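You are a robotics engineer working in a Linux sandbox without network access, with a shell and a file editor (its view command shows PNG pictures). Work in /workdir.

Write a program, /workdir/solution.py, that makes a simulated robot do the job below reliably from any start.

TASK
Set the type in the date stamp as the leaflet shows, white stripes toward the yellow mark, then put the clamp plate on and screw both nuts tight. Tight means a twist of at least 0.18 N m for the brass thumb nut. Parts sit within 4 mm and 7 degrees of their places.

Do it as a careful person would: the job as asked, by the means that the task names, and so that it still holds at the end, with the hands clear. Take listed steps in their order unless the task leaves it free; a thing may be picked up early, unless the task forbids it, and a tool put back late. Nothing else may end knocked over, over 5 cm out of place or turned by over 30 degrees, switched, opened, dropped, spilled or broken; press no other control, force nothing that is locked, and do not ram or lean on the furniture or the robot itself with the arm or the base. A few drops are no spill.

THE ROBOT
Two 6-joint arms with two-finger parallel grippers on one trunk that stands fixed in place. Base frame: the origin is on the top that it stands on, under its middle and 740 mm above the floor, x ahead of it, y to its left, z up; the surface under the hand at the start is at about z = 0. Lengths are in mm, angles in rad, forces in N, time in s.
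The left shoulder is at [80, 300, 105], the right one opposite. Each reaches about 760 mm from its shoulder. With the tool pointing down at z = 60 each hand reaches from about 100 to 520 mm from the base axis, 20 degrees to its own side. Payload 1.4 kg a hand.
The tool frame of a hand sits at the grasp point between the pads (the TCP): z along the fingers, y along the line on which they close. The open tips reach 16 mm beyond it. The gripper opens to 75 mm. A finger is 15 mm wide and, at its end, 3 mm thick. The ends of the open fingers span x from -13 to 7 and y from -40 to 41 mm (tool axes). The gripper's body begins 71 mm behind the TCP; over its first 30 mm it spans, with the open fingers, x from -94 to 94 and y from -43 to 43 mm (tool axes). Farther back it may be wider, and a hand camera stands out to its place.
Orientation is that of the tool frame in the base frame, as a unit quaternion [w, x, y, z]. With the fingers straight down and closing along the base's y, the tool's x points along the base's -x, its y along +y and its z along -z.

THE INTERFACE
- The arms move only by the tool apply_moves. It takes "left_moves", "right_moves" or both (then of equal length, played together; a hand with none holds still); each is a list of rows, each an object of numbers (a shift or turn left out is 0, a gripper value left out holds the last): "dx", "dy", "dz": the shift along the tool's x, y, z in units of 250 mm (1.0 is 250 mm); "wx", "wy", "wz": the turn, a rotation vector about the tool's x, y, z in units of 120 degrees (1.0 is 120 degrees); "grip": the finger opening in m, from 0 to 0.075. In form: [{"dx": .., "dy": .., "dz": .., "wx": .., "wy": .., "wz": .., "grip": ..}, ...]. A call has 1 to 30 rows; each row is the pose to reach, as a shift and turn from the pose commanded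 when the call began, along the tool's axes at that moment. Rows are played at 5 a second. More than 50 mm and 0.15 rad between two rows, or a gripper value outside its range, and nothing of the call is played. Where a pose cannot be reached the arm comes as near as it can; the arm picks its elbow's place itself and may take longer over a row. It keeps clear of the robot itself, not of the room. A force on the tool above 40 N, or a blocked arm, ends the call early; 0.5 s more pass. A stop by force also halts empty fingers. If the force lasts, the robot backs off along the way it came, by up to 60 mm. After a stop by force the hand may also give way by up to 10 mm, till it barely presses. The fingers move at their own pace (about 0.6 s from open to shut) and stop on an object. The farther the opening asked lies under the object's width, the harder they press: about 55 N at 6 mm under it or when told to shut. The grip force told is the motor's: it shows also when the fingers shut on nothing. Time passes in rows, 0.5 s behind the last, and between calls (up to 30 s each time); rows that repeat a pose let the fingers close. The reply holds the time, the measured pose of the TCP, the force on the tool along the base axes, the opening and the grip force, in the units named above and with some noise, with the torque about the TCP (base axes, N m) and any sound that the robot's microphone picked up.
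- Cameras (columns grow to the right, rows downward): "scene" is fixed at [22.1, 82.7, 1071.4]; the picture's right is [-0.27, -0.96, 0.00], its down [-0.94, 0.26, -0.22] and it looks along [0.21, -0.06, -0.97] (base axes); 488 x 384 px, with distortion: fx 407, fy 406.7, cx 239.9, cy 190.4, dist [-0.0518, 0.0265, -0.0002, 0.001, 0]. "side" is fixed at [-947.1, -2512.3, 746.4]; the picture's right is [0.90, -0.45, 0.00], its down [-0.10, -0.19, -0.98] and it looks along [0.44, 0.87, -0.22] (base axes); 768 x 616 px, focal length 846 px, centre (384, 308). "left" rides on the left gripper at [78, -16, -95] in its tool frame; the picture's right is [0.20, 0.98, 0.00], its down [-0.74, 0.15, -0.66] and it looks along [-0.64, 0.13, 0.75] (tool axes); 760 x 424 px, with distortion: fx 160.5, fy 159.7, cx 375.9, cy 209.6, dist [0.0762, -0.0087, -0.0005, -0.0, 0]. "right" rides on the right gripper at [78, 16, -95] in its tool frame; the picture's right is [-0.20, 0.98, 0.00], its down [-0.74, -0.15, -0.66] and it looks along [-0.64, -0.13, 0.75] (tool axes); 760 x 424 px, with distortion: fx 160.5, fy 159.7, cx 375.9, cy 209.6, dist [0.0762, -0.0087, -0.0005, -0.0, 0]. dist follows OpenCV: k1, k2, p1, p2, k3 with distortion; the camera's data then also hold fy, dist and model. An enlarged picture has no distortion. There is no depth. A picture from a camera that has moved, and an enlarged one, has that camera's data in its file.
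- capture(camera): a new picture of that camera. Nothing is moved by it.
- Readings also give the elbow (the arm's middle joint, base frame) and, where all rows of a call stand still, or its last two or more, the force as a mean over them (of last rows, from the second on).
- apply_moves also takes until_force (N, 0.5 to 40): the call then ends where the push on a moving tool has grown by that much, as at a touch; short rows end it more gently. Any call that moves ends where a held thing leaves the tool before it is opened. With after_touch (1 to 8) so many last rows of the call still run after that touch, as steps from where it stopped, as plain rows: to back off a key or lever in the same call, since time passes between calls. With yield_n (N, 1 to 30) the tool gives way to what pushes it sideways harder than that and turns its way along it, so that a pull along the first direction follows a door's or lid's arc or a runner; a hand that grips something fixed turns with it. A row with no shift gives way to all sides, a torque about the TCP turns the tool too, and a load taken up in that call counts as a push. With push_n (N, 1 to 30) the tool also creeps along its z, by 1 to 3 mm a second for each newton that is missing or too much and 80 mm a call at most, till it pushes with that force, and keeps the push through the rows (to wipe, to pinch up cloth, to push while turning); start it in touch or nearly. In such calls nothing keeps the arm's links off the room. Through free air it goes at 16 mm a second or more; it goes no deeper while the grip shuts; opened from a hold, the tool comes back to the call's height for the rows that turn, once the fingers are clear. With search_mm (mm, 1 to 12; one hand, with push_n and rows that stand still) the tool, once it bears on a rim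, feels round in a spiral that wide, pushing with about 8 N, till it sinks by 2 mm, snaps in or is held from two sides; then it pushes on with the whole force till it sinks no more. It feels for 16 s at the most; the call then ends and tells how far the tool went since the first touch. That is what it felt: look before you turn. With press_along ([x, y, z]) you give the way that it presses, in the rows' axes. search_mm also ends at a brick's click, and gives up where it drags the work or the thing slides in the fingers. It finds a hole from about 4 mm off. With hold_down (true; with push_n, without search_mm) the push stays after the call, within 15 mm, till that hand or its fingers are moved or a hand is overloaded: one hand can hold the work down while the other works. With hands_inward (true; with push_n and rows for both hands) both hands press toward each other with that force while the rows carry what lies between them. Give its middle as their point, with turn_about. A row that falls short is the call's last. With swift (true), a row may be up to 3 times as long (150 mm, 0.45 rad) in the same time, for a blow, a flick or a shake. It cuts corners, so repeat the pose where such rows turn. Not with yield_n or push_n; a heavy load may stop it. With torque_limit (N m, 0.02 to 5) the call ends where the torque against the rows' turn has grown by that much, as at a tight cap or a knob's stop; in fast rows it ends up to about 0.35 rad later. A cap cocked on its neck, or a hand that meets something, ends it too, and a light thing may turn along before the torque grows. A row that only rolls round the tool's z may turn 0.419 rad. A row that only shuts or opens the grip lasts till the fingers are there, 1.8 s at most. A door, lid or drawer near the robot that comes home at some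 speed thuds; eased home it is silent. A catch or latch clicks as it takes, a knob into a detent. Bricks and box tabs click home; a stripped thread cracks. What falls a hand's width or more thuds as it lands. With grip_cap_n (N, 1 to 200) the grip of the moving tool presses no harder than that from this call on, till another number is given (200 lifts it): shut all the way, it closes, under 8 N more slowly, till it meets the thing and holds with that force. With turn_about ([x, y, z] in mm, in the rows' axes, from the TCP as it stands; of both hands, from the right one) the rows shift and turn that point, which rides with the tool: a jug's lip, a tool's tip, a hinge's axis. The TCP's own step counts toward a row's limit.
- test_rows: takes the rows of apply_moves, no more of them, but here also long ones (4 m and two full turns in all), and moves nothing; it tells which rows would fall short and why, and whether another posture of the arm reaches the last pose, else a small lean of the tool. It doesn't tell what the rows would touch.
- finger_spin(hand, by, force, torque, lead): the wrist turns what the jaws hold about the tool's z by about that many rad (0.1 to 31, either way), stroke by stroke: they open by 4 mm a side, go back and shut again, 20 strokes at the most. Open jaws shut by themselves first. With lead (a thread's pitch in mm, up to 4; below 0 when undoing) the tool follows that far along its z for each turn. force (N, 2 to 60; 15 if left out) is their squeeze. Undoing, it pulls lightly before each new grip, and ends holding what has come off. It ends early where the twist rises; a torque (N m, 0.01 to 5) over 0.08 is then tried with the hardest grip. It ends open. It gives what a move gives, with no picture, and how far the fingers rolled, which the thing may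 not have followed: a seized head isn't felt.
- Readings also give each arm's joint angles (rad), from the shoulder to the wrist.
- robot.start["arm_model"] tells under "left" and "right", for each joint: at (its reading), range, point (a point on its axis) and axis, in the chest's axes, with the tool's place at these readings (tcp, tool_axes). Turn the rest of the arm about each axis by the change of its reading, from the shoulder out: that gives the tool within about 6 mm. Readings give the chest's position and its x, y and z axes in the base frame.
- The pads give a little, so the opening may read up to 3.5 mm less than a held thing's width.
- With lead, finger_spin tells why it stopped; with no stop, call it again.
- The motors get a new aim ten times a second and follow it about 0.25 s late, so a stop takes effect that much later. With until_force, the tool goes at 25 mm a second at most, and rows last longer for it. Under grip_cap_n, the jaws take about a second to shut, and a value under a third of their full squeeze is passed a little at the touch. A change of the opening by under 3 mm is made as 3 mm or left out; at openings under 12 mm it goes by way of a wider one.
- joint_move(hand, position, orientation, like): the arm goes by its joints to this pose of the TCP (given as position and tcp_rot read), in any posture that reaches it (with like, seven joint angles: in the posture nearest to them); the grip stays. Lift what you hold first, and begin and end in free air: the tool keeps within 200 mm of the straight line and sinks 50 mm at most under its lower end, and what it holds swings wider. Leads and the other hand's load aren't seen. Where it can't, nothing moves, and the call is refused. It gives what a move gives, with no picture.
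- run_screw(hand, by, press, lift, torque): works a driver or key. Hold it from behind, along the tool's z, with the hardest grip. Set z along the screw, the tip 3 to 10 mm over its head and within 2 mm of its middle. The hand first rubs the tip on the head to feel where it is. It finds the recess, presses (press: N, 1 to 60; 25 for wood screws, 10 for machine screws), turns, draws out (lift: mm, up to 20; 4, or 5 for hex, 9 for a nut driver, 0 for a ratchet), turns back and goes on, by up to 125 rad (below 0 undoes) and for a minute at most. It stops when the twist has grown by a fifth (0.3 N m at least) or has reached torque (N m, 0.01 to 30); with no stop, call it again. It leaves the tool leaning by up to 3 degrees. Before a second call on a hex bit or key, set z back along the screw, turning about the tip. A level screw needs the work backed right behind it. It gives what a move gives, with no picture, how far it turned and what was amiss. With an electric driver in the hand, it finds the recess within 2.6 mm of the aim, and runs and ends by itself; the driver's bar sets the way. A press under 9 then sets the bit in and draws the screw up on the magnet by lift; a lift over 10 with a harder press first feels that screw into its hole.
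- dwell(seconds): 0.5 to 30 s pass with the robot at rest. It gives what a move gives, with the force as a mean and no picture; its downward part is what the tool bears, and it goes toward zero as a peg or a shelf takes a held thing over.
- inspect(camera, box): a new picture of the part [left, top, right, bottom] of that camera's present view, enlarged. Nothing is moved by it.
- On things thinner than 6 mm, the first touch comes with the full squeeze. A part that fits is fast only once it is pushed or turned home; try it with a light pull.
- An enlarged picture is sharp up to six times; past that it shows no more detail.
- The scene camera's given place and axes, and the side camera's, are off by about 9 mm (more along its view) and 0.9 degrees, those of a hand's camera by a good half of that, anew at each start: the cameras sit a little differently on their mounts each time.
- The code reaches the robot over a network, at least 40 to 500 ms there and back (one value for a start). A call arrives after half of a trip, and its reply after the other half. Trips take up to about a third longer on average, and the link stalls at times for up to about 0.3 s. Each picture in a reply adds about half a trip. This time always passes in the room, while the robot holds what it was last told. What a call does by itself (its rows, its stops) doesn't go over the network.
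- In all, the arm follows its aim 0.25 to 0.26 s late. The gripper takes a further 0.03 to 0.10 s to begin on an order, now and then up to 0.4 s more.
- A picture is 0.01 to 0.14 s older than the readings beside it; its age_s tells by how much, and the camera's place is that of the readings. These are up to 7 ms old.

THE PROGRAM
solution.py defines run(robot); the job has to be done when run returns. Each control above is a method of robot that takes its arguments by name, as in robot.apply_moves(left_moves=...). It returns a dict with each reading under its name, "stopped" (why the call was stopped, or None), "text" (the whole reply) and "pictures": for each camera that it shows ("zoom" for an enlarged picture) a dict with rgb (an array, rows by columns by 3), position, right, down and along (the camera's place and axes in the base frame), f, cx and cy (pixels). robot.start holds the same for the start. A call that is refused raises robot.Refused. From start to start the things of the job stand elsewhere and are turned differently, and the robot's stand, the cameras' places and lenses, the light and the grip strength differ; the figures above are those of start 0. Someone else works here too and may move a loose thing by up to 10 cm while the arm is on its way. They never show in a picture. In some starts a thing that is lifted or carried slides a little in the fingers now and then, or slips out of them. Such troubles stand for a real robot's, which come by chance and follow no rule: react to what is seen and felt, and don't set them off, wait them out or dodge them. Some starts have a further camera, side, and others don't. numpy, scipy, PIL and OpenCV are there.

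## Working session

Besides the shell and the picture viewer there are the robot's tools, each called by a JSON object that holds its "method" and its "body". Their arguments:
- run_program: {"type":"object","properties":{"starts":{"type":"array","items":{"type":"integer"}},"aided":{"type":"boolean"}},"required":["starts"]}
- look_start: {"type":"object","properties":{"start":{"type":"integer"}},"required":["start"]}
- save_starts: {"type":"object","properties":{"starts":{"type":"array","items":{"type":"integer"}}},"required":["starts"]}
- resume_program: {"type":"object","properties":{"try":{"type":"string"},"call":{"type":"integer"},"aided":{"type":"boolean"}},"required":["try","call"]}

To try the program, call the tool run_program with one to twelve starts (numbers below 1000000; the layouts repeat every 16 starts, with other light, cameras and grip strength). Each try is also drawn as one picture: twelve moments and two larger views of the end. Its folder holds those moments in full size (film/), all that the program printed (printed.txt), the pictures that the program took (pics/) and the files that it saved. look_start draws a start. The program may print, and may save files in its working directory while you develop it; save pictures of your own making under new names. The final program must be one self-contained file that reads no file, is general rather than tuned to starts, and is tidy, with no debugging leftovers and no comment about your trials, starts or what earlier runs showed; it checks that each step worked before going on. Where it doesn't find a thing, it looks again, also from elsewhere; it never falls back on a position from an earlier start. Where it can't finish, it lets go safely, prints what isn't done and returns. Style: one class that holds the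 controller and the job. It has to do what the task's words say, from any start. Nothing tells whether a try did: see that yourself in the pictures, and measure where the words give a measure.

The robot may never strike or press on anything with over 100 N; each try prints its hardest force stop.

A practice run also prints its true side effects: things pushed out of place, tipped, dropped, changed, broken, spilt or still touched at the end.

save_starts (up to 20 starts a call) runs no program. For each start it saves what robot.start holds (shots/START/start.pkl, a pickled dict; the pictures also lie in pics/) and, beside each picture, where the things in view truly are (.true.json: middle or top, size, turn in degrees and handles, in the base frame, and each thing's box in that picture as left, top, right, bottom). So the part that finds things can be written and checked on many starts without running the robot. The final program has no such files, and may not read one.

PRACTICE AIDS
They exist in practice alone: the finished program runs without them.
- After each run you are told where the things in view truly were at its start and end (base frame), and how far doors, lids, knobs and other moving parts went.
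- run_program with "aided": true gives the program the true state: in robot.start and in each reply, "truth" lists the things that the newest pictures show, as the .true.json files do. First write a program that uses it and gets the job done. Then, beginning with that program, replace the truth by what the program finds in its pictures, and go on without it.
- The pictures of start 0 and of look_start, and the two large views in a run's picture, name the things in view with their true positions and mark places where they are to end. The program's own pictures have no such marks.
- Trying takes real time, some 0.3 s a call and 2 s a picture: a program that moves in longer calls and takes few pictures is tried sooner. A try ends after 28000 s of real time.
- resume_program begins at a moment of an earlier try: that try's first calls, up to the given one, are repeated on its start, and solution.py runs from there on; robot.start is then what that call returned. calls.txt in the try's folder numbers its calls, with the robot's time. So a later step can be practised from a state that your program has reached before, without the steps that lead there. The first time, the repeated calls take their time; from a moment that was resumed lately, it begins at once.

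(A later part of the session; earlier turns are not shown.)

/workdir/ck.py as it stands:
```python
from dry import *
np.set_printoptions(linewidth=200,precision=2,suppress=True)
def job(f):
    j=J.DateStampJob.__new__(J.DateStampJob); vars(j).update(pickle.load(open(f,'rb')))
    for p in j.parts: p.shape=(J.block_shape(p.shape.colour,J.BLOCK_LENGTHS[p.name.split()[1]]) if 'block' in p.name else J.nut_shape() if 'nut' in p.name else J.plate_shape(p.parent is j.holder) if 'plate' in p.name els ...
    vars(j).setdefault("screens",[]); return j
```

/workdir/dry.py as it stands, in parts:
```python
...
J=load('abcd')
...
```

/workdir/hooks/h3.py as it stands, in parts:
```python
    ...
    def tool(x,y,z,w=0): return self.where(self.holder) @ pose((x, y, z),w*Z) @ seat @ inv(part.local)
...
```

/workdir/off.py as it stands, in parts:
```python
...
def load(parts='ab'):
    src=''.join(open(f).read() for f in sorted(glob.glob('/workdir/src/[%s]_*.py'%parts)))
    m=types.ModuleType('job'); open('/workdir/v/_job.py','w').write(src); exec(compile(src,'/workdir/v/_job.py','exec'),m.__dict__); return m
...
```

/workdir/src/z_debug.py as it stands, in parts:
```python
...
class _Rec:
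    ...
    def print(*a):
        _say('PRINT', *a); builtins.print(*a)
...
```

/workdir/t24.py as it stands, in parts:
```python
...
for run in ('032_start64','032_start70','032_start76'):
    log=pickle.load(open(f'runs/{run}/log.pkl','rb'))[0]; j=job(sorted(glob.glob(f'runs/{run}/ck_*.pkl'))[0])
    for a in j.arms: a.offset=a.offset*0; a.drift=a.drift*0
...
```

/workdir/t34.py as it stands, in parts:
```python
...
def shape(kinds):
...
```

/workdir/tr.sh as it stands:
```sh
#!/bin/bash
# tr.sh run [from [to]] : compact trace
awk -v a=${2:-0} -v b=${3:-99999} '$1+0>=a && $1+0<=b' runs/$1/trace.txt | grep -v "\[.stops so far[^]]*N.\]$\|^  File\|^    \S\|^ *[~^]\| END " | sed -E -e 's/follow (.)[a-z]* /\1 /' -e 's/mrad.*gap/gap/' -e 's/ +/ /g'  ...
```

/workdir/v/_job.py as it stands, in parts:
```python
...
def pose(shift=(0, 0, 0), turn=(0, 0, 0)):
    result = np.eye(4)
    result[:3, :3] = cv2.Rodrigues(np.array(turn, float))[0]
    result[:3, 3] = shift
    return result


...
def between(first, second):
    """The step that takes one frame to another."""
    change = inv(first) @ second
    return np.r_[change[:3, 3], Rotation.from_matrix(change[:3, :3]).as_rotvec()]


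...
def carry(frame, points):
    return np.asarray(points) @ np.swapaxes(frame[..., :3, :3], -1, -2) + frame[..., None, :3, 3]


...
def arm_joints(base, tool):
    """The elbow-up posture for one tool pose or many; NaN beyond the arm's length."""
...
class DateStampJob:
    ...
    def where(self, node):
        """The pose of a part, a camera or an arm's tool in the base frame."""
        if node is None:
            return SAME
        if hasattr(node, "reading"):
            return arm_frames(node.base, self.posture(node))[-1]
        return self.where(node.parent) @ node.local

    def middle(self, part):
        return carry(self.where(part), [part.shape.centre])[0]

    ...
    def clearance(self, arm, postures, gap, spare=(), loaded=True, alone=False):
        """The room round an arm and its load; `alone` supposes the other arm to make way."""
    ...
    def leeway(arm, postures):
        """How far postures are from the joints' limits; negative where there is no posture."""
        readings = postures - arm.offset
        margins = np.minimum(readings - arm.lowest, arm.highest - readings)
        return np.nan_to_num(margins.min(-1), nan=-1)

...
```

{"method": "run_program", "body": {"starts": [144,145,146,147,148,149,150,151,152,153,154,155]}}

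```text
start 144: the program ran to its end; ended at 885 s after 563 calls; force stops 0; side effects: none; picture: runs/056_start144/film.png
truly, at the start (base frame, mm): type holder middle [228.0, -118.0, 24.0], turned 6.0 degrees; red word block middle [346.0, 195.0, 17.0], turned -168.0 degrees; red day block middle [154.0, -296.0, 17.0], turned -116.0 degrees; red month block middle [467.0, 222.0, 17.0], turned -11.0 degrees; red year block middle [442.0, -394.0, 17.0], turned 132.0 degrees; blue word block middle [388.0, -358.0, 17.0], turned 81.0 degrees; blue day block middle [137.0, -32.0, 17.0], turned 34.0 degrees; blue month block middle [208.0, -363.0, 17.0], turned -119.0 degrees; blue year block middle [339.0, 28.0, 17.0], turned -135.0 degrees; clamp plate middle [427.0, -133.0, 4.0], turned -85.0 degrees; brass thumb nut middle [239.0, -22.0, 7.0], turned 37.0 degrees; brass thumb nut middle [299.0, -377.0, 7.0], turned 62.0 degrees; date stamp leaflet middle [603.0, -245.0, 133.0], turned -89.0 degrees
truly, at the end (base frame, mm): type holder middle [229.0, -119.0, 24.0], turned 6.0 degrees; red word block middle [269.0, -100.0, 37.0], turned 6.0 degrees; red day block middle [236.0, -104.0, 37.0], turned 6.0 degrees; red month block middle [213.0, -106.0, 37.0], turned 6.0 degrees; red year block middle [181.0, -109.0, 37.0], turned 6.0 degrees; blue word block middle [271.0, -129.0, 37.0], turned 6.0 degrees; blue day block middle [239.0, -133.0, 37.0], turned 6.0 degrees; blue month block middle [215.0, -135.0, 37.0], turned 6.0 degrees; blue year block middle [183.0, -138.0, 37.0], turned 6.0 degrees; clamp plate middle [230.0, -118.0, 34.0], turned -174.0 degrees; brass thumb nut middle [126.0, -129.0, 45.0], turned 48.0 degrees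; brass thumb nut middle [332.0, -108.0, 45.0], turned 107.0 degrees; date stamp leaflet middle [603.0, -245.0, 133.0], turned -89.0 degrees
The type is set and both nuts are tight.
sim 884 s, wall 1628 s, 563 calls

start 145: the program ran to its end; ended at 890 s after 675 calls; force stops 0; side effects: none; picture: runs/056_start145/film.png
truly, at the start (base frame, mm): type holder middle [214.0, -59.0, 24.0], turned -4.0 degrees; red word block middle [299.0, -159.0, 17.0], turned -122.0 degrees; red day block middle [301.0, -211.0, 17.0], turned -173.0 degrees; red month block middle [359.0, 27.0, 17.0], turned -131.0 degrees; red year block middle [393.0, -255.0, 17.0], turned -23.0 degrees; blue word block middle [424.0, -343.0, 17.0], turned -167.0 degrees; blue day block middle [206.0, 204.0, 17.0], turned -26.0 degrees; blue month block middle [306.0, -273.0, 17.0], turned -3.0 degrees; blue year block middle [152.0, 58.0, 17.0], turned -90.0 degrees; clamp plate middle [452.0, 30.0, 4.0], turned -103.0 degrees; brass thumb nut middle [351.0, 209.0, 7.0], turned 105.0 degrees; brass thumb nut middle [352.0, -181.0, 7.0], turned -179.0 degrees; date stamp leaflet middle [629.0, -50.0, 133.0], turned -90.0 degrees
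truly, at the end (base frame, mm): type holder middle [215.0, -62.0, 24.0], turned -3.0 degrees; red word block middle [258.0, -49.0, 37.0], turned -3.0 degrees; red day block middle [224.0, -48.0, 37.0], turned -3.0 degrees; red month block middle [201.0, -46.0, 37.0], turned -3.0 degrees; red year block middle [168.0, -44.0, 37.0], turned -3.0 degrees; blue word block middle [254.0, -78.0, 37.0], turned -3.0 degrees; blue day block middle [222.0, -77.0, 37.0], turned -3.0 degrees; blue month block middle [198.0, -76.0, 37.0], turned -3.0 degrees; blue year block middle [166.0, -74.0, 37.0], turned -3.0 degrees; clamp plate middle [215.0, -62.0, 34.0], turned 177.0 degrees; brass thumb nut middle [111.0, -57.0, 45.0], turned 35.0 degrees; brass thumb nut middle [319.0, -67.0, 45.0], turned 114.0 degrees; date stamp leaflet middle [629.0, -50.0, 133.0], turned -90.0 degrees
Trouble: the clamp plate isn't where it was.
Trouble: nut 1 isn't seen on its stud.
Trouble: nut 1 isn't seen on its stud.
Trouble: nut 1 isn't seen on its stud.
The type is set and both nuts are tight.
sim 890 s, wall 1716 s, 675 calls

start 146: the program ran to its end; ended at 980 s after 571 calls; force stops 0; side effects: none; picture: runs/056_start146/film.png
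truly, at the start (base frame, mm): type holder middle [317.0, 164.0, 24.0], turned -137.0 degrees; red word block middle [428.0, 401.0, 17.0], turned -67.0 degrees; red day block middle [276.0, -31.0, 17.0], turned 98.0 degrees; red month block middle [245.0, 226.0, 17.0], turned 117.0 degrees; red year block middle [78.0, -110.0, 17.0], turned 161.0 degrees; blue word block middle [157.0, 34.0, 17.0], turned -109.0 degrees; blue day block middle [675.0, 311.0, 17.0], turned -40.0 degrees; blue month block middle [242.0, -106.0, 17.0], turned -16.0 degrees; blue year block middle [549.0, 342.0, 17.0], turned -140.0 degrees; clamp plate middle [405.0, 80.0, 4.0], turned 65.0 degrees; brass thumb nut middle [482.0, 258.0, 7.0], turned 69.0 degrees; brass thumb nut middle [86.0, -37.0, 7.0], turned 28.0 degrees; date stamp leaflet middle [528.0, -63.0, 133.0], turned -133.0 degrees
truly, at the end (base frame, mm): type holder middle [318.0, 163.0, 24.0], turned -137.0 degrees; red word block middle [297.0, 123.0, 37.0], turned -137.0 degrees; red day block middle [321.0, 145.0, 37.0], turned -137.0 degrees; red month block middle [338.0, 161.0, 37.0], turned -138.0 degrees; red year block middle [362.0, 183.0, 37.0], turned -138.0 degrees; blue word block middle [278.0, 146.0, 37.0], turned -137.0 degrees; blue day block middle [302.0, 168.0, 37.0], turned -137.0 degrees; blue month block middle [319.0, 184.0, 37.0], turned -137.0 degrees; blue year block middle [343.0, 206.0, 37.0], turned -137.0 degrees; clamp plate middle [318.0, 162.0, 34.0], turned 43.0 degrees; brass thumb nut middle [241.0, 92.0, 45.0], turned -148.0 degrees; brass thumb nut middle [394.0, 233.0, 45.0], turned 64.0 degrees; date stamp leaflet middle [528.0, -63.0, 133.0], turned -133.0 degrees
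Trouble: the red year block doesn't go into its slot.
Trouble: the blue day block wasn't gripped as planned.
The type is set and both nuts are tight.
sim 980 s, wall 1772 s, 571 calls

start 147: the program ran to its end; ended at 901 s after 689 calls; force stops 0; side effects: none; picture: runs/056_start147/film.png
truly, at the start (base frame, mm): type holder middle [297.0, 127.0, 24.0], turned 99.0 degrees; red word block middle [583.0, -64.0, 17.0], turned -137.0 degrees; red day block middle [127.0, 75.0, 17.0], turned -154.0 degrees; red month block middle [505.0, -55.0, 17.0], turned -148.0 degrees; red year block middle [486.0, -5.0, 17.0], turned 143.0 degrees; blue word block middle [468.0, 103.0, 17.0], turned 99.0 degrees; blue day block middle [331.0, -36.0, 17.0], turned 157.0 degrees; blue month block middle [33.0, 81.0, 17.0], turned 108.0 degrees; blue year block middle [676.0, 32.0, 17.0], turned 144.0 degrees; clamp plate middle [345.0, -118.0, 4.0], turned 175.0 degrees; brass thumb nut middle [524.0, -174.0, 7.0], turned -98.0 degrees; brass thumb nut middle [-7.0, -152.0, 7.0], turned -97.0 degrees; date stamp leaflet middle [374.0, -349.0, 133.0], turned -179.0 degrees
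truly, at the end (base frame, mm): type holder middle [296.0, 127.0, 24.0], turned 100.0 degrees; red word block middle [274.0, 164.0, 37.0], turned 100.0 degrees; red day block middle [279.0, 132.0, 37.0], turned 100.0 degrees; red month block middle [284.0, 109.0, 37.0], turned 100.0 degrees; red year block middle [289.0, 77.0, 37.0], turned 100.0 degrees; blue word block middle [303.0, 169.0, 37.0], turned 100.0 degrees; blue day block middle [309.0, 137.0, 37.0], turned 100.0 degrees; blue month block middle [313.0, 114.0, 37.0], turned 100.0 degrees; blue year block middle [319.0, 82.0, 37.0], turned 100.0 degrees; clamp plate middle [295.0, 126.0, 34.0], turned 100.0 degrees; brass thumb nut middle [314.0, 24.0, 45.0], turned 13.0 degrees; brass thumb nut middle [278.0, 229.0, 45.0], turned -36.0 degrees; date stamp leaflet middle [374.0, -349.0, 133.0], turned -179.0 degrees
Trouble: the red day block isn't where it was.
Trouble: there is no room to take the nut 1.
The type is set and both nuts are tight.
sim 901 s, wall 1725 s, 689 calls

start 148: the program ran to its end; ended at 935 s after 584 calls; force stops 0; side effects: none; picture: runs/056_start148/film.png
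truly, at the start (base frame, mm): type holder middle [300.0, 200.0, 24.0], turned -141.0 degrees; red word block middle [495.0, 552.0, 17.0], turned 70.0 degrees; red day block middle [80.0, 54.0, 17.0], turned -46.0 degrees; red month block middle [543.0, 298.0, 17.0], turned -178.0 degrees; red year block middle [213.0, -67.0, 17.0], turned 87.0 degrees; blue word block middle [263.0, -110.0, 17.0], turned 85.0 degrees; blue day block middle [484.0, 333.0, 17.0], turned -57.0 degrees; blue month block middle [69.0, -141.0, 17.0], turned 86.0 degrees; blue year block middle [474.0, 488.0, 17.0], turned 127.0 degrees; clamp plate middle [412.0, 177.0, 4.0], turned -139.0 degrees; brass thumb nut middle [420.0, 434.0, 7.0], turned 153.0 degrees; brass thumb nut middle [239.0, 300.0, 7.0], turned 22.0 degrees; date stamp leaflet middle [546.0, 69.0, 133.0], turned -134.0 degrees
truly, at the end (base frame, mm): type holder middle [300.0, 200.0, 24.0], turned -141.0 degrees; red word block middle [278.0, 163.0, 37.0], turned -141.0 degrees; red day block middle [303.0, 183.0, 37.0], turned -141.0 degrees; red month block middle [322.0, 198.0, 37.0], turned -141.0 degrees; red year block middle [346.0, 218.0, 37.0], turned -141.0 degrees; blue word block middle [259.0, 185.0, 37.0], turned -141.0 degrees; blue day block middle [284.0, 206.0, 37.0], turned -141.0 degrees; blue month block middle [303.0, 221.0, 37.0], turned -141.0 degrees; blue year block middle [327.0, 241.0, 37.0], turned -141.0 degrees; clamp plate middle [300.0, 201.0, 34.0], turned -141.0 degrees; brass thumb nut middle [219.0, 134.0, 45.0], turned 78.0 degrees; brass thumb nut middle [381.0, 265.0, 45.0], turned 87.0 degrees; date stamp leaflet middle [546.0, 69.0, 133.0], turned -134.0 degrees
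The type is set and both nuts are tight.
sim 935 s, wall 1588 s, 584 calls

start 149: the program ran to its end; ended at 885 s after 583 calls; force stops 0; side effects: none; picture: runs/056_start149/film.png
truly, at the start (base frame, mm): type holder middle [145.0, 49.0, 24.0], turned 69.0 degrees; red word block middle [302.0, 163.0, 17.0], turned -30.0 degrees; red day block middle [393.0, -324.0, 17.0], turned 100.0 degrees; red month block middle [425.0, 335.0, 17.0], turned 104.0 degrees; red year block middle [491.0, -83.0, 17.0], turned -75.0 degrees; blue word block middle [486.0, -335.0, 17.0], turned 98.0 degrees; blue day block middle [542.0, 203.0, 17.0], turned -84.0 degrees; blue month block middle [226.0, -338.0, 17.0], turned 18.0 degrees; blue year block middle [467.0, 41.0, 17.0], turned -121.0 degrees; clamp plate middle [387.0, -96.0, 4.0], turned -84.0 degrees; brass thumb nut middle [259.0, -53.0, 7.0], turned 19.0 degrees; brass thumb nut middle [148.0, -290.0, 7.0], turned -140.0 degrees; date stamp leaflet middle [629.0, -50.0, 133.0], turned -90.0 degrees
truly, at the end (base frame, mm): type holder middle [145.0, 49.0, 24.0], turned 70.0 degrees; red word block middle [145.0, 93.0, 37.0], turned 70.0 degrees; red day block middle [134.0, 62.0, 37.0], turned 70.0 degrees; red month block middle [126.0, 40.0, 37.0], turned 70.0 degrees; red year block middle [115.0, 10.0, 37.0], turned 69.0 degrees; blue word block middle [173.0, 84.0, 37.0], turned 70.0 degrees; blue day block middle [162.0, 52.0, 37.0], turned 70.0 degrees; blue month block middle [153.0, 30.0, 37.0], turned 70.0 degrees; blue year block middle [142.0, 0.0, 37.0], turned 70.0 degrees; clamp plate middle [145.0, 50.0, 34.0], turned -110.0 degrees; brass thumb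 nut middle [181.0, 147.0, 45.0], turned -139.0 degrees; brass thumb nut middle [109.0, -48.0, 45.0], turned -94.0 degrees; date stamp leaflet middle [629.0, -50.0, 133.0], turned -90.0 degrees
The type is set and both nuts are tight.
sim 885 s, wall 1581 s, 583 calls

start 150: the program ran to its end; ended at 923 s after 571 calls; force stops 0; side effects: none; picture: runs/056_start150/film.png
truly, at the start (base frame, mm): type holder middle [248.0, 78.0, 24.0], turned -135.0 degrees; red word block middle [310.0, 304.0, 17.0], turned 148.0 degrees; red day block middle [123.0, -77.0, 17.0], turned -58.0 degrees; red month block middle [505.0, 307.0, 17.0], turned -94.0 degrees; red year block middle [279.0, -194.0, 17.0], turned -2.0 degrees; blue word block middle [128.0, 206.0, 17.0], turned 62.0 degrees; blue day block middle [217.0, 162.0, 17.0], turned -175.0 degrees; blue month block middle [294.0, -53.0, 17.0], turned 17.0 degrees; blue year block middle [533.0, 264.0, 17.0], turned -99.0 degrees; clamp plate middle [390.0, 77.0, 4.0], turned -146.0 degrees; brass thumb nut middle [424.0, 445.0, 7.0], turned 110.0 degrees; brass thumb nut middle [101.0, -114.0, 7.0], turned 137.0 degrees; date stamp leaflet middle [499.0, -59.0, 133.0], turned -135.0 degrees
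truly, at the end (base frame, mm): type holder middle [248.0, 78.0, 24.0], turned -135.0 degrees; red word block middle [229.0, 39.0, 37.0], turned -135.0 degrees; red day block middle [252.0, 62.0, 37.0], turned -135.0 degrees; red month block middle [269.0, 78.0, 37.0], turned -135.0 degrees; red year block middle [292.0, 101.0, 37.0], turned -135.0 degrees; blue word block middle [209.0, 60.0, 37.0], turned -135.0 degrees; blue day block middle [232.0, 83.0, 37.0], turned -135.0 degrees; blue month block middle [249.0, 100.0, 37.0], turned -135.0 degrees; blue year block middle [272.0, 122.0, 37.0], turned -135.0 degrees; clamp plate middle [249.0, 79.0, 34.0], turned 45.0 degrees; brass thumb nut middle [322.0, 151.0, 45.0], turned 42.0 degrees; brass thumb nut middle [175.0, 5.0, 45.0], turned -146.0 degrees; date stamp leaflet middle [499.0, -59.0, 133.0], turned -135.0 degrees
Trouble: the left arm stopped short.
The type is set and both nuts are tight.
sim 923 s, wall 1710 s, 571 calls

start 151: the program ran to its end; ended at 1187 s after 950 calls; force stops 0; side effects: none; picture: runs/056_start151/film.png
truly, at the start (base frame, mm): type holder middle [383.0, -32.0, 24.0], turned -178.0 degrees; red word block middle [651.0, -168.0, 17.0], turned 151.0 degrees; red day block middle [194.0, -153.0, 17.0], turned -83.0 degrees; red month block middle [497.0, 130.0, 17.0], turned 163.0 degrees; red year block middle [91.0, 24.0, 17.0], turned 91.0 degrees; blue word block middle [304.0, -192.0, 17.0], turned -168.0 degrees; blue day block middle [317.0, 137.0, 17.0], turned 40.0 degrees; blue month block middle [-11.0, -107.0, 17.0], turned -124.0 degrees; blue year block middle [634.0, 89.0, 17.0], turned -45.0 degrees; clamp plate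 middle [414.0, -128.0, 4.0], turned -179.0 degrees; brass thumb nut middle [722.0, -10.0, 7.0], turned -40.0 degrees; brass thumb nut middle [206.0, -30.0, 7.0], turned 167.0 degrees; date stamp leaflet middle [382.0, -342.0, 133.0], turned -177.0 degrees
truly, at the end (base frame, mm): type holder middle [384.0, -32.0, 24.0], turned -177.0 degrees; red word block middle [342.0, -49.0, 37.0], turned -177.0 degrees; red day block middle [375.0, -47.0, 37.0], turned -178.0 degrees; red month block middle [398.0, -46.0, 37.0], turned -177.0 degrees; red year block middle [431.0, -44.0, 37.0], turned -177.0 degrees; blue word block middle [343.0, -19.0, 37.0], turned -177.0 degrees; blue day block middle [375.0, -17.0, 37.0], turned -178.0 degrees; blue month block middle [399.0, -16.0, 37.0], turned -178.0 degrees; blue year block middle [431.0, -15.0, 37.0], turned -177.0 degrees; clamp plate middle [384.0, -32.0, 34.0], turned -177.0 degrees; brass thumb nut middle [280.0, -37.0, 45.0], turned 132.0 degrees; brass thumb nut middle [488.0, -27.0, 45.0], turned 131.0 degrees; date stamp leaflet middle [382.0, -342.0, 133.0], turned -177.0 degrees
Trouble: the blue month block isn't where it was.
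Trouble: the blue year block isn't where it was.
The type is set and both nuts are tight.
sim 1187 s, wall 2099 s, 950 calls

start 152: the program ran to its end; ended at 981 s after 656 calls; force stops 0; side effects: none; picture: runs/056_start152/film.png
truly, at the start (base frame, mm): type holder middle [252.0, 220.0, 24.0], turned -178.0 degrees; red word block middle [345.0, 345.0, 17.0], turned -37.0 degrees; red day block middle [269.0, -150.0, 17.0], turned -23.0 degrees; red month block middle [339.0, 415.0, 17.0], turned 143.0 degrees; red year block middle [413.0, 317.0, 17.0], turned -19.0 degrees; blue word block middle [145.0, 26.0, 17.0], turned -90.0 degrees; blue day block middle [536.0, 379.0, 17.0], turned -167.0 degrees; blue month block middle [194.0, -31.0, 17.0], turned 152.0 degrees; blue year block middle [588.0, 426.0, 17.0], turned -28.0 degrees; clamp plate middle [441.0, 57.0, 4.0], turned 46.0 degrees; brass thumb nut middle [527.0, 290.0, 7.0], turned -5.0 degrees; brass thumb nut middle [293.0, 16.0, 7.0], turned -46.0 degrees; date stamp leaflet middle [551.0, -56.0, 133.0], turned -135.0 degrees
truly, at the end (base frame, mm): type holder middle [260.0, 200.0, 24.0], turned -179.0 degrees; red word block middle [218.0, 184.0, 37.0], turned -179.0 degrees; red day block middle [251.0, 185.0, 37.0], turned -179.0 degrees; red month block middle [274.0, 185.0, 37.0], turned -179.0 degrees; red year block middle [306.0, 186.0, 37.0], turned -179.0 degrees; blue word block middle [219.0, 214.0, 37.0], turned -179.0 degrees; blue day block middle [251.0, 215.0, 37.0], turned -179.0 degrees; blue month block middle [275.0, 215.0, 37.0], turned -179.0 degrees; blue year block middle [307.0, 215.0, 37.0], turned -179.0 degrees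; clamp plate middle [261.0, 199.0, 34.0], turned -179.0 degrees; brass thumb nut middle [156.0, 198.0, 45.0], turned 129.0 degrees; brass thumb nut middle [364.0, 201.0, 45.0], turned 176.0 degrees; date stamp leaflet middle [551.0, -56.0, 133.0], turned -135.0 degrees
Trouble: the red day block isn't where it was.
The type is set and both nuts are tight.
sim 981 s, wall 1678 s, 656 calls

start 153: the program ran to its end; ended at 956 s after 653 calls; force stops 0; side effects: none; picture: runs/056_start153/film.png
truly, at the start (base frame, mm): type holder middle [239.0, 195.0, 24.0], turned 171.0 degrees; red word block middle [407.0, 290.0, 17.0], turned 118.0 degrees; red day block middle [516.0, 106.0, 17.0], turned -95.0 degrees; red month block middle [579.0, 315.0, 17.0], turned 27.0 degrees; red year block middle [307.0, -41.0, 17.0], turned -63.0 degrees; blue word block middle [145.0, -122.0, 17.0], turned -23.0 degrees; blue day block middle [445.0, 327.0, 17.0], turned 71.0 degrees; blue month block middle [272.0, -83.0, 17.0], turned 94.0 degrees; blue year block middle [660.0, 355.0, 17.0], turned -71.0 degrees; clamp plate middle [412.0, 111.0, 4.0], turned -127.0 degrees; brass thumb nut middle [522.0, 226.0, 7.0], turned 13.0 degrees; brass thumb nut middle [152.0, 52.0, 7.0], turned 21.0 degrees; date stamp leaflet middle [551.0, -56.0, 133.0], turned -135.0 degrees
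truly, at the end (base frame, mm): type holder middle [246.0, 177.0, 24.0], turned 169.0 degrees; red word block middle [201.0, 170.0, 37.0], turned 169.0 degrees; red day block middle [233.0, 164.0, 37.0], turned 169.0 degrees; red month block middle [256.0, 160.0, 37.0], turned 169.0 degrees; red year block middle [287.0, 154.0, 37.0], turned 169.0 degrees; blue word block middle [207.0, 199.0, 37.0], turned 169.0 degrees; blue day block middle [239.0, 193.0, 37.0], turned 169.0 degrees; blue month block middle [263.0, 189.0, 37.0], turned 169.0 degrees; blue year block middle [294.0, 183.0, 37.0], turned 169.0 degrees; clamp plate middle [244.0, 177.0, 34.0], turned -11.0 degrees; brass thumb nut middle [348.0, 157.0, 45.0], turned -176.0 degrees; brass thumb nut middle [143.0, 196.0, 45.0], turned 52.0 degrees; date stamp leaflet middle [551.0, -56.0, 133.0], turned -135.0 degrees
The type is set and both nuts are tight.
sim 956 s, wall 1740 s, 653 calls

start 154: the program ran to its end; ended at 849 s after 530 calls; force stops 0; side effects: none; picture: runs/056_start154/film.png
truly, at the start (base frame, mm): type holder middle [264.0, 221.0, 24.0], turned 50.0 degrees; red word block middle [554.0, 233.0, 17.0], turned 2.0 degrees; red day block middle [304.0, 111.0, 17.0], turned 35.0 degrees; red month block middle [421.0, 265.0, 17.0], turned -147.0 degrees; red year block middle [382.0, 333.0, 17.0], turned 17.0 degrees; blue word block middle [214.0, 25.0, 17.0], turned 72.0 degrees; blue day block middle [605.0, 275.0, 17.0], turned 11.0 degrees; blue month block middle [162.0, 68.0, 17.0], turned -74.0 degrees; blue year block middle [478.0, 456.0, 17.0], turned 49.0 degrees; clamp plate middle [433.0, 122.0, 4.0], turned 41.0 degrees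; brass thumb nut middle [444.0, 372.0, 7.0], turned -178.0 degrees; brass thumb nut middle [172.0, -30.0, 7.0], turned 164.0 degrees; date stamp leaflet middle [506.0, -30.0, 133.0], turned -135.0 degrees
truly, at the end (base frame, mm): type holder middle [264.0, 221.0, 24.0], turned 50.0 degrees; red word block middle [278.0, 261.0, 37.0], turned 50.0 degrees; red day block middle [258.0, 236.0, 37.0], turned 50.0 degrees; red month block middle [242.0, 219.0, 37.0], turned 50.0 degrees; red year block middle [222.0, 194.0, 37.0], turned 50.0 degrees; blue word block middle [302.0, 243.0, 37.0], turned 50.0 degrees; blue day block middle [281.0, 218.0, 37.0], turned 50.0 degrees; blue month block middle [266.0, 200.0, 37.0], turned 50.0 degrees; blue year block middle [245.0, 175.0, 37.0], turned 50.0 degrees; clamp plate middle [264.0, 222.0, 34.0], turned 50.0 degrees; brass thumb nut middle [197.0, 141.0, 45.0], turned -43.0 degrees; brass thumb nut middle [331.0, 301.0, 45.0], turned -135.0 degrees; date stamp leaflet middle [506.0, -30.0, 133.0], turned -135.0 degrees
The type is set and both nuts are tight.
sim 849 s, wall 1501 s, 530 calls

start 155: the program ran to its end; ended at 575 s after 427 calls; force stops 0; side effects: none; picture: runs/056_start155/film.png
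truly, at the start (base frame, mm): type holder middle [319.0, 165.0, 24.0], turned -91.0 degrees; red word block middle [299.0, 436.0, 17.0], turned -69.0 degrees; red day block middle [564.0, -104.0, 17.0], turned 165.0 degrees; red month block middle [350.0, 510.0, 17.0], turned 149.0 degrees; red year block middle [486.0, -47.0, 17.0], turned -132.0 degrees; blue word block middle [207.0, -209.0, 17.0], turned -113.0 degrees; blue day block middle [414.0, 340.0, 17.0], turned 74.0 degrees; blue month block middle [407.0, 8.0, 17.0], turned -143.0 degrees; blue year block middle [183.0, 207.0, 17.0], turned -14.0 degrees; clamp plate middle [417.0, 180.0, 4.0], turned 83.0 degrees; brass thumb nut middle [230.0, 123.0, 7.0], turned 42.0 degrees; brass thumb nut middle [493.0, 212.0, 7.0], turned 117.0 degrees; date stamp leaflet middle [629.0, 150.0, 133.0], turned -90.0 degrees
truly, at the end (base frame, mm): type holder middle [319.0, 165.0, 24.0], turned -91.0 degrees; red word block middle [333.0, 124.0, 37.0], turned -91.0 degrees; red day block middle [334.0, 156.0, 37.0], turned -91.0 degrees; red month block middle [334.0, 180.0, 37.0], turned -91.0 degrees; red year block middle [334.0, 212.0, 37.0], turned -91.0 degrees; blue word block middle [303.0, 124.0, 37.0], turned -91.0 degrees; blue day block middle [304.0, 157.0, 37.0], turned -91.0 degrees; blue month block middle [304.0, 180.0, 37.0], turned -91.0 degrees; blue year block middle [304.0, 212.0, 37.0], turned -91.0 degrees; clamp plate middle [318.0, 164.0, 34.0], turned -91.0 degrees; brass thumb nut middle [230.0, 123.0, 7.0], turned 42.0 degrees; brass thumb nut middle [493.0, 212.0, 7.0], turned 117.0 degrees; date stamp leaflet middle [629.0, 150.0, 133.0], turned -90.0 degrees
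Trouble: no way to handle the nut 1 was found.
Trouble: no way to handle the nut 1 was found.
Trouble: no way to handle the nut 1 was found.
Trouble: no way to handle the nut 1 was found.
Trouble: no way to handle the nut 1 was found.
Trouble: no way to handle the nut 1 was found.
Trouble: no way to handle the nut 1 was found.
Trouble: no way to handle the nut 1 was found.
Trouble: no way to handle the nut 1 was found.
Giving up: the nut 1 isn't in its place.
Not done: nut 1, nut 2.
sim 574 s, wall 1237 s, 427 calls
```

```bash
cd /workdir && W=170 ./tr.sh 056_start155 | sed -n '/INSTALL clamp/,$p' | grep -vE "recover| l \[| r \[" | head -40; ls runs/056_start155/ck*; W=170 ./tr.sh 056_start155 | grep -E "nut 1" | grep -E "look|identify" | head -20
```

```text
 399 p188 498.1 INSTALL clamp plate call 399 offsets [array([-3.1, -0.4, -0.3, -3.2, 3. , 3.1]), array([-1.5, 0.6, -0.7, 2.5, -2.1, 0.3])]
 399 p188 498.1 plan clamp plate ('left', array([ 0. , -0. , 17.5, 0. , 180. , -0. ]), 58)
 399 p188 498.1 > pick clamp plate
 401 p189 504.5 fit clamp plate left sup 0.70 share 0.88 surp 6.1 [-0.6 -0.6 1.3 0. 0.9 0.5]
 401 p189 504.5 look left clamp plate True [427.9 173. 0.7 -0.4 -0.1 81.1] facing 0
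 403 p190 506.4 fit clamp plate left sup 0.72 share 0.88 surp 1.1 [-0.2 -0.2 0.2 0. 0.2 0.1]
 403 p190 506.4 look left clamp plate True [427.9 173. 0.7 -0.4 -0. 81.1] facing 0
 403 p190 506.4 settle left [0.3 0.4 1.3] [-0.5 0.4 0.2] lag [ -8. -14. 0. -5. 9. 1.]
 405 p190 509.7 settle left [ 0.2 -0.1 1.9] [-0.2 -0. 0.2] lag [ -6. -16. -3. 2. 6. 3.]
 406 p190 511.5 grip left 0 57.4
 409 p191 514.3 fit clamp plate left sup 0.67 share 0.80 surp 3.6 [-1.5 0. -2. 0.1 -1.3 -0.5]
 409 p191 514.3 hold [ 2.4 0. 18.8 0.8 -178.6 0.2]
 409 p191 514.3 plan clamp plate {'seated': np.True_, 'place': array([ 0., 0., 30., 0., 0., 0.])}
 409 p191 514.3 > fit_plate left
 412 p192 523.0 fit holder left sup 0.94 share 0.46 surp 1.4 [ 0.2 -1.2 1.6 -0. 0.1 -0.3]
 412 p192 523.0 holder left True [328.8 158.9 0.2 -0.2 0.2 -93. ]
 413 p193 523.0 fit clamp plate left sup 0.76 share 0.80 surp 1.3 [ 0.1 -0.3 0.2 0.2 0.1 0. ]
 413 p193 523.0 hold [ 2.2 0.2 18.7 0.8 -178.7 0.4]
 415 p194 526.0 fit holder left sup 1.00 share 0.33 surp 0.2 [-0.7 -0.5 -0.1 -0. 0. 0.1]
 415 p194 526.0 look left holder True [328.7 159.1 0.2 -0.2 0.2 -93. ] facing 10.0
 420 p194 532.5 settle left [ 1.5 -0.3 0.3] [-0.2 0.4 0.2] lag [ -4. 16. 13. -7. -13. 2.]
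 421 p194 534.2 miss clamp plate [-0.21 -0.18 17.24 -0.17 -0.21 0.33]
 422 p194 535.6 miss clamp plate [ 1.15 -0.89 9.72 -0.42 0.01 0.25]
 423 p194 537.3 miss clamp plate [ 0.53 -0.46 0.13 -0.19 -0.04 -0.23]
 424 p194 538.6 grip left 72 71.5
 426 p195 540.2 fit clamp plate left sup 1.00 share 0.82 surp 3.4 [ 1.9 -0.5 -1. -0.1 -0.1 -0.3]
 426 p195 540.2 holder left True [328.7 158.8 0.2 -0.2 0.2 -93. ]
 426 p195 540.2 miss clamp plate [ 0.38 -0.13 -0.14 -0.01 -0.02 -0.11]
 426 p195 540.2 INSTALL nut 1 call 426 offsets [array([-3.2, -0.4, -0.3, -3.3, 3. , 3.1]), array([-1.5, 0.6, -0.7, 2.5, -2.1, 0.4])]
 426 p195 540.2 > shift_holder
 426 p195 540.2 plan nut 1 None
 426 p195 540.2 > shove nut 1
 426 p195 540.2 PRINT Trouble: no way to handle the nut 1 was found.
 426 p195 540.2 plan nut 1 None
 426 p195 540.2 > shove nut 1
 426 p195 540.2 PRINT Trouble: no way to handle the nut 1 was found.
 426 p195 540.2 plan nut 1 None
 426 p195 540.2 > shove nut 1
 426 p195 540.2 PRINT Trouble: no way to handle the nut 1 was found.
 426 p195 540.2 plan nut 1 None
runs/056_start155/ck_128.pkl
runs/056_start155/ck_173.pkl
runs/056_start155/ck_199.pkl
runs/056_start155/ck_254.pkl
runs/056_start155/ck_279.pkl
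runs/056_start155/ck_305.pkl
runs/056_start155/ck_330.pkl
runs/056_start155/ck_354.pkl
runs/056_start155/ck_399.pkl
runs/056_start155/ck_426.pkl
 17 p13 7.8 identify brass [485. 220. 12.] nut 1 [486.8 219.6 -0. 0. 0.1 -0. ] 0
 117 p96 104.6 identify brass [502. 206. 12.] nut 1 [505.8 206.8 0.1 0. -0. -0. ] 0
 117 p96 104.6 look right nut 1 True [505.8 206.8 0.1 0. -0. -0. ] facing 0
```

```bash
cd /workdir && W=150 ./tr.sh 056_start145 | sed -n '/INSTALL nut 1/,/INSTALL nut 2/p' | grep -E "PRINT|look|fit nut|TURN|> |plan|holder" | grep -v recover | head -70
```

```text
 364 p148 342.2 > shift_holder
 364 p148 342.2 plan nut 1 ('right', array([ -0. , -0. , 19. , -155.9, 90. , 0. ]), 26)
 364 p148 342.2 > pick nut 1
 364 p148 342.2 > park left
 367 p149 349.7 fit nut 1 right sup 0.88 share 1.00 surp 0.0 [ 0. -0.1 -0.2 -0.1 -0. 0. ]
 367 p149 349.7 fit nut 1 right sup 0.63 share 1.00 surp 0.5 [ 0.3 1.9 -3.7 -0.1 -0. -0. ]
 367 p149 349.7 fit nut 1 right sup 0.56 share 1.00 surp 3.4 [ 3.7 -0.1 1.4 7.5 0.3 0. ]
 367 p149 349.7 look right nut 1 True [ 360.7 -185.6 -0.1 -0. 0.1 0. ] facing 0
 369 p150 351.1 fit nut 1 right sup 0.92 share 1.00 surp 0.0 [-0.2 0.1 -0.3 -0.1 0. 0. ]
 369 p150 351.1 fit nut 1 right sup 0.65 share 1.00 surp 1.0 [-0.6 1.7 -3.3 0.2 0.1 0. ]
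 369 p150 351.1 fit nut 1 right sup 0.53 share 1.00 surp 3.4 [ 2.1 -0.7 -0.8 -5. -0.2 -0. ]
 369 p150 351.1 look right nut 1 True [ 360.7 -185.6 -0.1 -0. 0.1 0. ] facing 0
 375 p151 356.9 fit nut 1 right sup 0.93 share 0.75 surp 0.4 [-0. 0.2 0.9 0.1 -0. 0. ]
 375 p151 356.9 plan nut 1 {'seated': np.True_, 'place': array([ 104., 0., 38., -0., -0., -135.])}
 375 p151 356.9 > start_nut right
 377 p152 358.9 holder right True [222.7 -62.1 0.5 -0.2 0.2 -4.4]
 378 p153 358.9 fit nut 1 right sup 0.93 share 0.75 surp 0.1 [ 0.1 -0.1 0.2 -0.2 -0.2 -0. ]
 379 p154 358.9 look right stud True [104. -0. 0. 0. 0. 0.] facing 0
 381 p155 360.1 look right stud True [104. -0. 0. 0. 0. 0.] facing 0
 409 p155 403.9 TURN False 27 twist 0.07 [0.1, 0.08, 0.07] z 17.3
 414 p156 407.7 holder right True [222.9 -62.2 0.5 -0.2 0.2 -4.4]
 415 p157 407.7 fit nut 1 right sup 0.33 share 1.00 surp 2.8 [ 1.4 0.9 0.1 -0. -0.1 0.1]
 415 p157 407.7 look right nut 1 False [104. 0. 43.5 -0. 0. 45. ] facing 0
 415 p157 407.7 > tighten nut 1
 418 p158 414.5 holder right True [222.9 -62.2 0.5 -0.2 0.2 -4.4]
 419 p159 414.5 fit nut 1 right sup 0.34 share 1.00 surp 2.8 [ 2.1 0.9 0. -0. -0. 0.4]
 419 p159 414.5 look right nut 1 False [104. 0. 43.5 -0. 0. 45. ] facing 0
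 419 p159 414.5 PRINT Trouble: nut 1 isn't seen on its stud.
 419 p159 414.5 > tighten nut 1
 421 p160 415.6 holder right True [223.1 -62.4 0.5 -0.2 0.2 -4.4]
 422 p161 415.6 fit nut 1 right sup 0.39 share 1.00 surp 0.6 [ 0.6 -0.4 -0.4 0. 0. 0. ]
 422 p161 415.6 look right nut 1 False [104. 0. 43.5 -0. 0. 45. ] facing 0
 422 p161 415.6 PRINT Trouble: nut 1 isn't seen on its stud.
 422 p161 415.6 > tighten nut 1
 424 p162 416.7 holder right True [223.1 -62.8 0.5 -0.2 0.2 -4.5]
 425 p163 416.7 fit nut 1 right sup 0.47 share 1.00 surp 0.8 [ 1.1 0.5 0.6 -0. -0.1 0.2]
 425 p163 416.7 look right nut 1 False [104. 0. 43.5 -0. 0. 45. ] facing 0
 425 p163 416.7 PRINT Trouble: nut 1 isn't seen on its stud.
 425 p163 416.7 > search
 425 p163 416.7 > discover scene
 430 p168 416.7 > park left 0
 430 p168 416.7 > park right 0
 432 p168 423.1 > discover scene
 434 p170 423.1 fit nut 1 scene None
 434 p170 423.1 fit nut 1 scene sup 0.89 share 1.00 surp 4.4 [ 1.1 3.1 5.8 3.6 -11.9 -0. ]
 434 p170 423.1 fit nut 1 scene sup 0.93 share 1.00 surp 5.4 [-3.2 0.5 3.6 9.7 10.3 -0. ]
 434 p170 423.1 > visit
 436 p171 424.5 fit nut 1 right sup 0.90 share 1.00 surp 9.0 [ 8.6 0.8 10.4 -8.2 15.3 -0. ]
 436 p171 424.5 fit nut 1 right sup 0.89 share 1.00 surp 7.8 [ 7.8 2.7 -6.4 8. -14.4 0. ]
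 436 p171 424.5 fit nut 1 right sup 0.43 share 1.00 surp 5.9 [-16.3 -5.2 -9.3 -3.1 10.2 0. ]
 436 p171 424.5 look right nut 1 True [320.6 -79.4 44. 12. -13. 44.8] facing 0
 436 p171 424.5 plan nut 1 ('right', array([ -0. , -0. , 19. , -23.5, 178.5, -0. ]), 26)
 436 p171 424.5 > pick nut 1
 438 p172 427.1 fit nut 1 right sup 0.88 share 1.00 surp 8.1 [10.3 6.5 14. -9.6 10.2 0. ]
 438 p172 427.1 fit nut 1 right sup 0.87 share 1.00 surp 3.3 [ 2.5 1.9 -2.7 7. -8.7 0. ]
 438 p172 427.1 fit nut 1 right sup 0.73 share 1.00 surp 7.9 [ -8.2 0.3 4.9 -2.1 -16.8 0. ]
 438 p172 427.1 look right nut 1 True [319.5 -79.2 45.7 10.7 -11.4 44.9] facing 0
 440 p173 428.3 fit nut 1 right sup 0.85 share 1.00 surp 7.6 [ 5.5 -11. 13.8 12.3 4.7 -0. ]
 440 p173 428.3 fit nut 1 right sup 0.87 share 1.00 surp 8.7 [ 3.2 9.9 -8.2 16.1 -3.5 -0. ]
 440 p173 428.3 fit nut 1 right sup 0.60 share 1.00 surp 4.0 [ -8.2 -0. 3. 1.9 -11.5 0.1]
 440 p173 428.3 look right nut 1 True [321.4 -77.3 41.7 11. -12.6 44.9] facing 0
 449 p174 435.7 fit nut 1 right sup 0.93 share 0.73 surp 1.1 [ 1.1 0.3 1.2 0.2 -0.2 0. ]
 449 p174 435.7 plan nut 1 {'seated': np.True_, 'place': array([104., 0., 38., 0., 0., -45.])}
 449 p174 435.7 > start_nut right
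 451 p175 439.3 holder right True [223.1 -62.8 0.5 -0.2 0.2 -4.3]
 452 p176 439.3 fit nut 1 right sup 0.94 share 0.73 surp 0.1 [ 0.1 0. -0.2 0. -0. -0. ]
 453 p177 439.3 look right stud True [104. -0. 0. 0. 0. 0.] facing 0
 455 p178 440.6 look right stud True [104. -0. 0. 0. 0. 0.] facing 0
 462 p178 454.3 TURN False 27 twist 0.1 [0.1, 0.1, 0.1] z 17.3
 467 p179 458.1 holder right True [223.4 -62.9 0.5 -0.2 0.2 -4.5]
```

```bash
cd /workdir && grep -l "" runs/*start{11,27,91,139,107,123,43,59,75}/trace.txt 2>/dev/null; for r in 046_start139 056_start155; do grep -E "leaflet|plan nut" runs/$r/trace.txt | cut -c1-150| head -5; done; cat > t56.py <<'E'
from ck import *
for f in sys.argv[1:]:
    j=job(f); L=j.where(j.cameras['scene'])@j.leaflet.seen
    pl=j.fixtures['leaflet'][0]
    for p in j.nuts:
        if p.parent is not None: continue
        P=p.local; print(f,p.name,P[:3,3],'in leaflet',(np.linalg.inv(L)@P)[:3,3],'dist',(pl@np.r_[P[:3,3],1]).max().round(1))
        for arm in j.arms:
          for g in p.shape.grasps[:10]:
            T=P@p.shape.twins@g.tool; q=J.arm_joints(arm.base,np.array([T,T@J.pose(-42*J.Z)]))
            lw=j.leeway(arm,q).min(0); ok=lw>0.04
            if ok.any():
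                r=j.clearance(arm,q[:,ok],g.width+8,[p],loaded=False,alone=True).min(0)
                print('  ',arm.name,np.degrees(np.arccos(-g.tool[2,2])).round(),ok.sum(),'room %.1f'%r.max(),'spin',np.flatnonzero(ok)[r.argmax()])
E
python3 t56.py runs/056_start155/ck_426.pkl $(ls runs/046_start139/ck_* | sort -t_ -k3 -n | tail -2 | head -1)
```

```text
runs/011_start11/trace.txt
runs/012_start11/trace.txt
runs/033_start91/trace.txt
runs/046_start139/trace.txt
   1 p1      0.0  leaflet 0.634718028320949 [640. 160.  -0.  -0.  -0. -93.]
   6 p2      7.5  leaflet 0.8039557545250366 [650. 180.   0.  -0.  -0. -93.]
 392 p146  518.9  plan nut 1 ('left', array([  0. ,   0. ,  19. , 155.9,  90. ,  -0. ]), 26)
 402 p149  531.2  plan nut 1 {'seated': np.True_, 'place': array([-104.,    0.,   38.,    0.,    0.,  -60.])}
 501 p167  774.0  plan nut 2 ('left', array([  0. ,  -0. ,  19. , -23.5, 178.5,   0. ]), 26)
   1 p1      0.0  leaflet 0.6450411362629359 [640. 160.   0.  -0.   0. -96.]
   6 p2      7.8  leaflet 0.8266098838119805 [630. 170.   0.  -0.   0. -93.]
 426 p195  540.2  plan nut 1 None
 426 p195  540.2  plan nut 1 None
 426 p195  540.2  plan nut 1 None
runs/056_start155/ck_426.pkl nut 1 [505.89 200.49   0.01] in leaflet [ -45.55 -118.76  -36.96] dist 36.7
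   left 0.0 8 room -15.7 spin 15
   left 12.0 13 room -19.4 spin 18
   left 12.0 6 room -12.3 spin 15
   left 18.0 5 room -11.0 spin 15
   left 24.0 5 room -9.8 spin 15
   left 34.0 4 room -8.4 spin 15
   left 42.0 4 room -9.5 spin 15
   left 48.0 4 room -21.1 spin 15
   left 24.0 12 room -15.4 spin 0
   left 42.0 11 room -9.3 spin 1
runs/056_start155/ck_426.pkl nut 2 [239.22 119.54   0.15] in leaflet [  62.13 -375.79  -39.62] dist 222.7
   left 0.0 17 room 3.1 spin 22
   left 12.0 15 room 2.5 spin 22
   left 12.0 17 room 2.3 spin 19
   left 18.0 18 room 1.9 spin 18
   left 24.0 14 room 1.5 spin 18
   left 34.0 12 room 1.0 spin 12
   left 42.0 10 room -9.4 spin 16
   left 48.0 8 room -21.1 spin 15
   left 24.0 14 room 1.9 spin 22
   left 42.0 11 room 1.4 spin 23
   right 0.0 10 room 3.1 spin 22
   right 12.0 16 room 2.5 spin 10
   right 12.0 6 room 2.3 spin 10
   right 18.0 5 room 1.9 spin 10
   right 24.0 5 room 1.5 spin 12
   right 34.0 5 room 1.0 spin 12
   right 42.0 5 room -9.5 spin 12
   right 48.0 5 room -21.1 spin 12
   right 24.0 13 room 1.9 spin 10
   right 42.0 12 room 1.4 spin 8
runs/046_start139/ck_392.pkl nut 1 [505.79 200.27  -0.08] in leaflet [ -44.31 -145.12   -1.16] dist 40.0
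   left 0.0 8 room 2.9 spin 7
   left 12.0 13 room 2.2 spin 20
   left 12.0 6 room 2.0 spin 7
   left 18.0 5 room 1.6 spin 7
   left 24.0 5 room 1.3 spin 7
   left 34.0 4 room 0.8 spin 7
   left 42.0 4 room -9.6 spin 7
   left 48.0 4 room -21.2 spin 7
   left 24.0 12 room 1.7 spin 23
   left 42.0 11 room 1.2 spin 21
runs/046_start139/ck_392.pkl nut 2 [238.97 119.23   0.46] in leaflet [  60.53 -403.49   -5.5 ] dist 262.8
   left 0.0 17 room 3.5 spin 13
   left 12.0 15 room 2.8 spin 1
   left 12.0 17 room 2.6 spin 13
   left 18.0 18 room 2.2 spin 13
   left 24.0 14 room 1.8 spin 13
   left 34.0 12 room 1.4 spin 13
   left 42.0 10 room -9.0 spin 13
   left 48.0 8 room -20.6 spin 12
   left 24.0 14 room 2.2 spin 1
   left 42.0 11 room 1.8 spin 1
   right 0.0 10 room 3.4 spin 12
   right 12.0 16 room 2.8 spin 1
   right 12.0 6 room 2.6 spin 12
   right 18.0 4 room 2.2 spin 12
   right 24.0 5 room 1.8 spin 12
   right 34.0 5 room 1.4 spin 12
   right 42.0 5 room -9.0 spin 12
   right 48.0 5 room -20.6 spin 12
   right 24.0 13 room 2.2 spin 1
   right 42.0 12 room 1.8 spin 1
```

```bash
cd /workdir && ls shots/11/pics | head; python3 -c "
import json; d=json.load(open('shots/11/pics/000_scene.true.json')); print(type(d)); x=d if isinstance(d,list) else list(d.values())[0]; print(json.dumps(d)[:300]); print([t for t in (d if isinstance(d,list) else d.get('things',[])) if 'leaflet' in str(t)])"
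```

```text
000_left.json
000_left.png
000_left.true.json
000_right.json
000_right.png
000_right.true.json
000_scene.json
000_scene.png
000_scene.true.json
000_side.json
<class 'dict'>
{"time_s": 0.0, "things": [{"name": "type holder", "centre": [319.0, 165.0, 24.0], "size": [244.0, 62.0, 47.0], "yaw": -91.0, "tilt": 0, "foot_top_z": [0.0, 47.0], "box": [214, 154, 288, 231]}, {"name": "red word block", "centre": [299.0, 436.0, 17.0], "size": [46.0, 18.0, 34.0], "yaw": -69.0, "tilt
[{'name': 'date stamp leaflet', 'centre': [629.0, 150.0, 133.0], 'size': [420.0, 193.0, 265.0], 'yaw': -90.0, 'tilt': 0, 'foot_top_z': [0.0, 265.0], 'box': [267, 22, 425, 198]}]
```

```bash
cd /workdir && cat > t57.py <<'E'
from ck import *
import glob,json,re
inv=np.linalg.inv
rows=[]
for d in sorted(glob.glob('runs/04[0-6]_start*')+glob.glob('runs/056_*')):
    cks=sorted(glob.glob(d+'/ck_*.pkl'),key=lambda f:int(f.split('_')[-1][:-4]))
    if len(cks)<9: continue
    n=int(d.split('start')[1])%16
    T={t['name']:t for t in json.load(open(f'shots/{n}/pics/000_scene.true.json'))['things']}
    if 'date stamp leaflet' not in T: continue
    out=[]
    for f in (cks[0],):
        j=job(f); E=[];G=[]
        for p in j.parts:
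            nm=p.name.replace('holder','type holder')
            if nm in T and p.known: E.append(j.middle(p)[:2]); G.append(T[nm]['centre'][:2])
        E,G=np.array(E),np.array(G,float); e,g=E-E.mean(0),G-G.mean(0)
        a=np.arctan2((g[:,0]*e[:,1]-g[:,1]*e[:,0]).sum(),(g*e).sum())
        A=J.pose(np.r_[E.mean(0),0],a*J.Z)@J.pose(-np.r_[G.mean(0),0])
        t=T['date stamp leaflet']; TL=A@J.pose(np.r_[t['centre'][:2],0],np.radians(t['yaw'])*J.Z)
        cam=j.where(j.cameras['scene']); P=cam@j.leaflet.seen
        spot=cam[:3,3]+(P-cam)[:3,3]*cam[2,3]/(cam-P)[2,3]
        Q=J.pose(spot,np.arctan2(P[1,0],P[0,0])*J.Z)
        o=J.between(TL,P); q=J.between(TL,Q)
        rows.append(np.r_[o[:3],q[:2],np.degrees(q[5])])
        if abs(o[2])>14 or abs(q[1])>14 or abs(q[0])>25: print(d[5:],n,rows[-1].round(),'res %.1f'%np.linalg.norm(J.carry(A,np.c_[G,0*G[:,0]])[:,:2]-E,axis=1).max())
R=np.array(rows); print(len(R),'mean',R.mean(0),'sd',R.std(0),'max',abs(R).max(0))
E
python3 t57.py
```

```text
040_start124 12 [  1.  14. -15.   1.   4.  -0.] res 5.4
045_start128 0 [-6. -4. 16.  1.  3. -0.] res 1.7
045_start135 7 [-23.   7. -18. -21.  -1.  -0.] res 1.6
046_start129 1 [-11. -13.  21.  -5.   0.  -3.] res 1.8
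046_start138 10 [-3. -8. 26. -2. -2. -3.] res 1.8
056_start150 6 [ 0. -5. 14.  2. -5. -0.] res 5.5
056_start152 8 [-16. -10.  19. -15.   0.  -3.] res 4.0
056_start155 11 [-10. -19.  36.  -6.  -2.  -4.] res 2.6
40 mean [-6.34 -0.09  3.75 -6.18  0.98 -2.07] sd [ 8.46  6.5  11.12  8.24  3.72  1.65] max [22.73 19.17 35.89 21.19  8.94  6.22]
```

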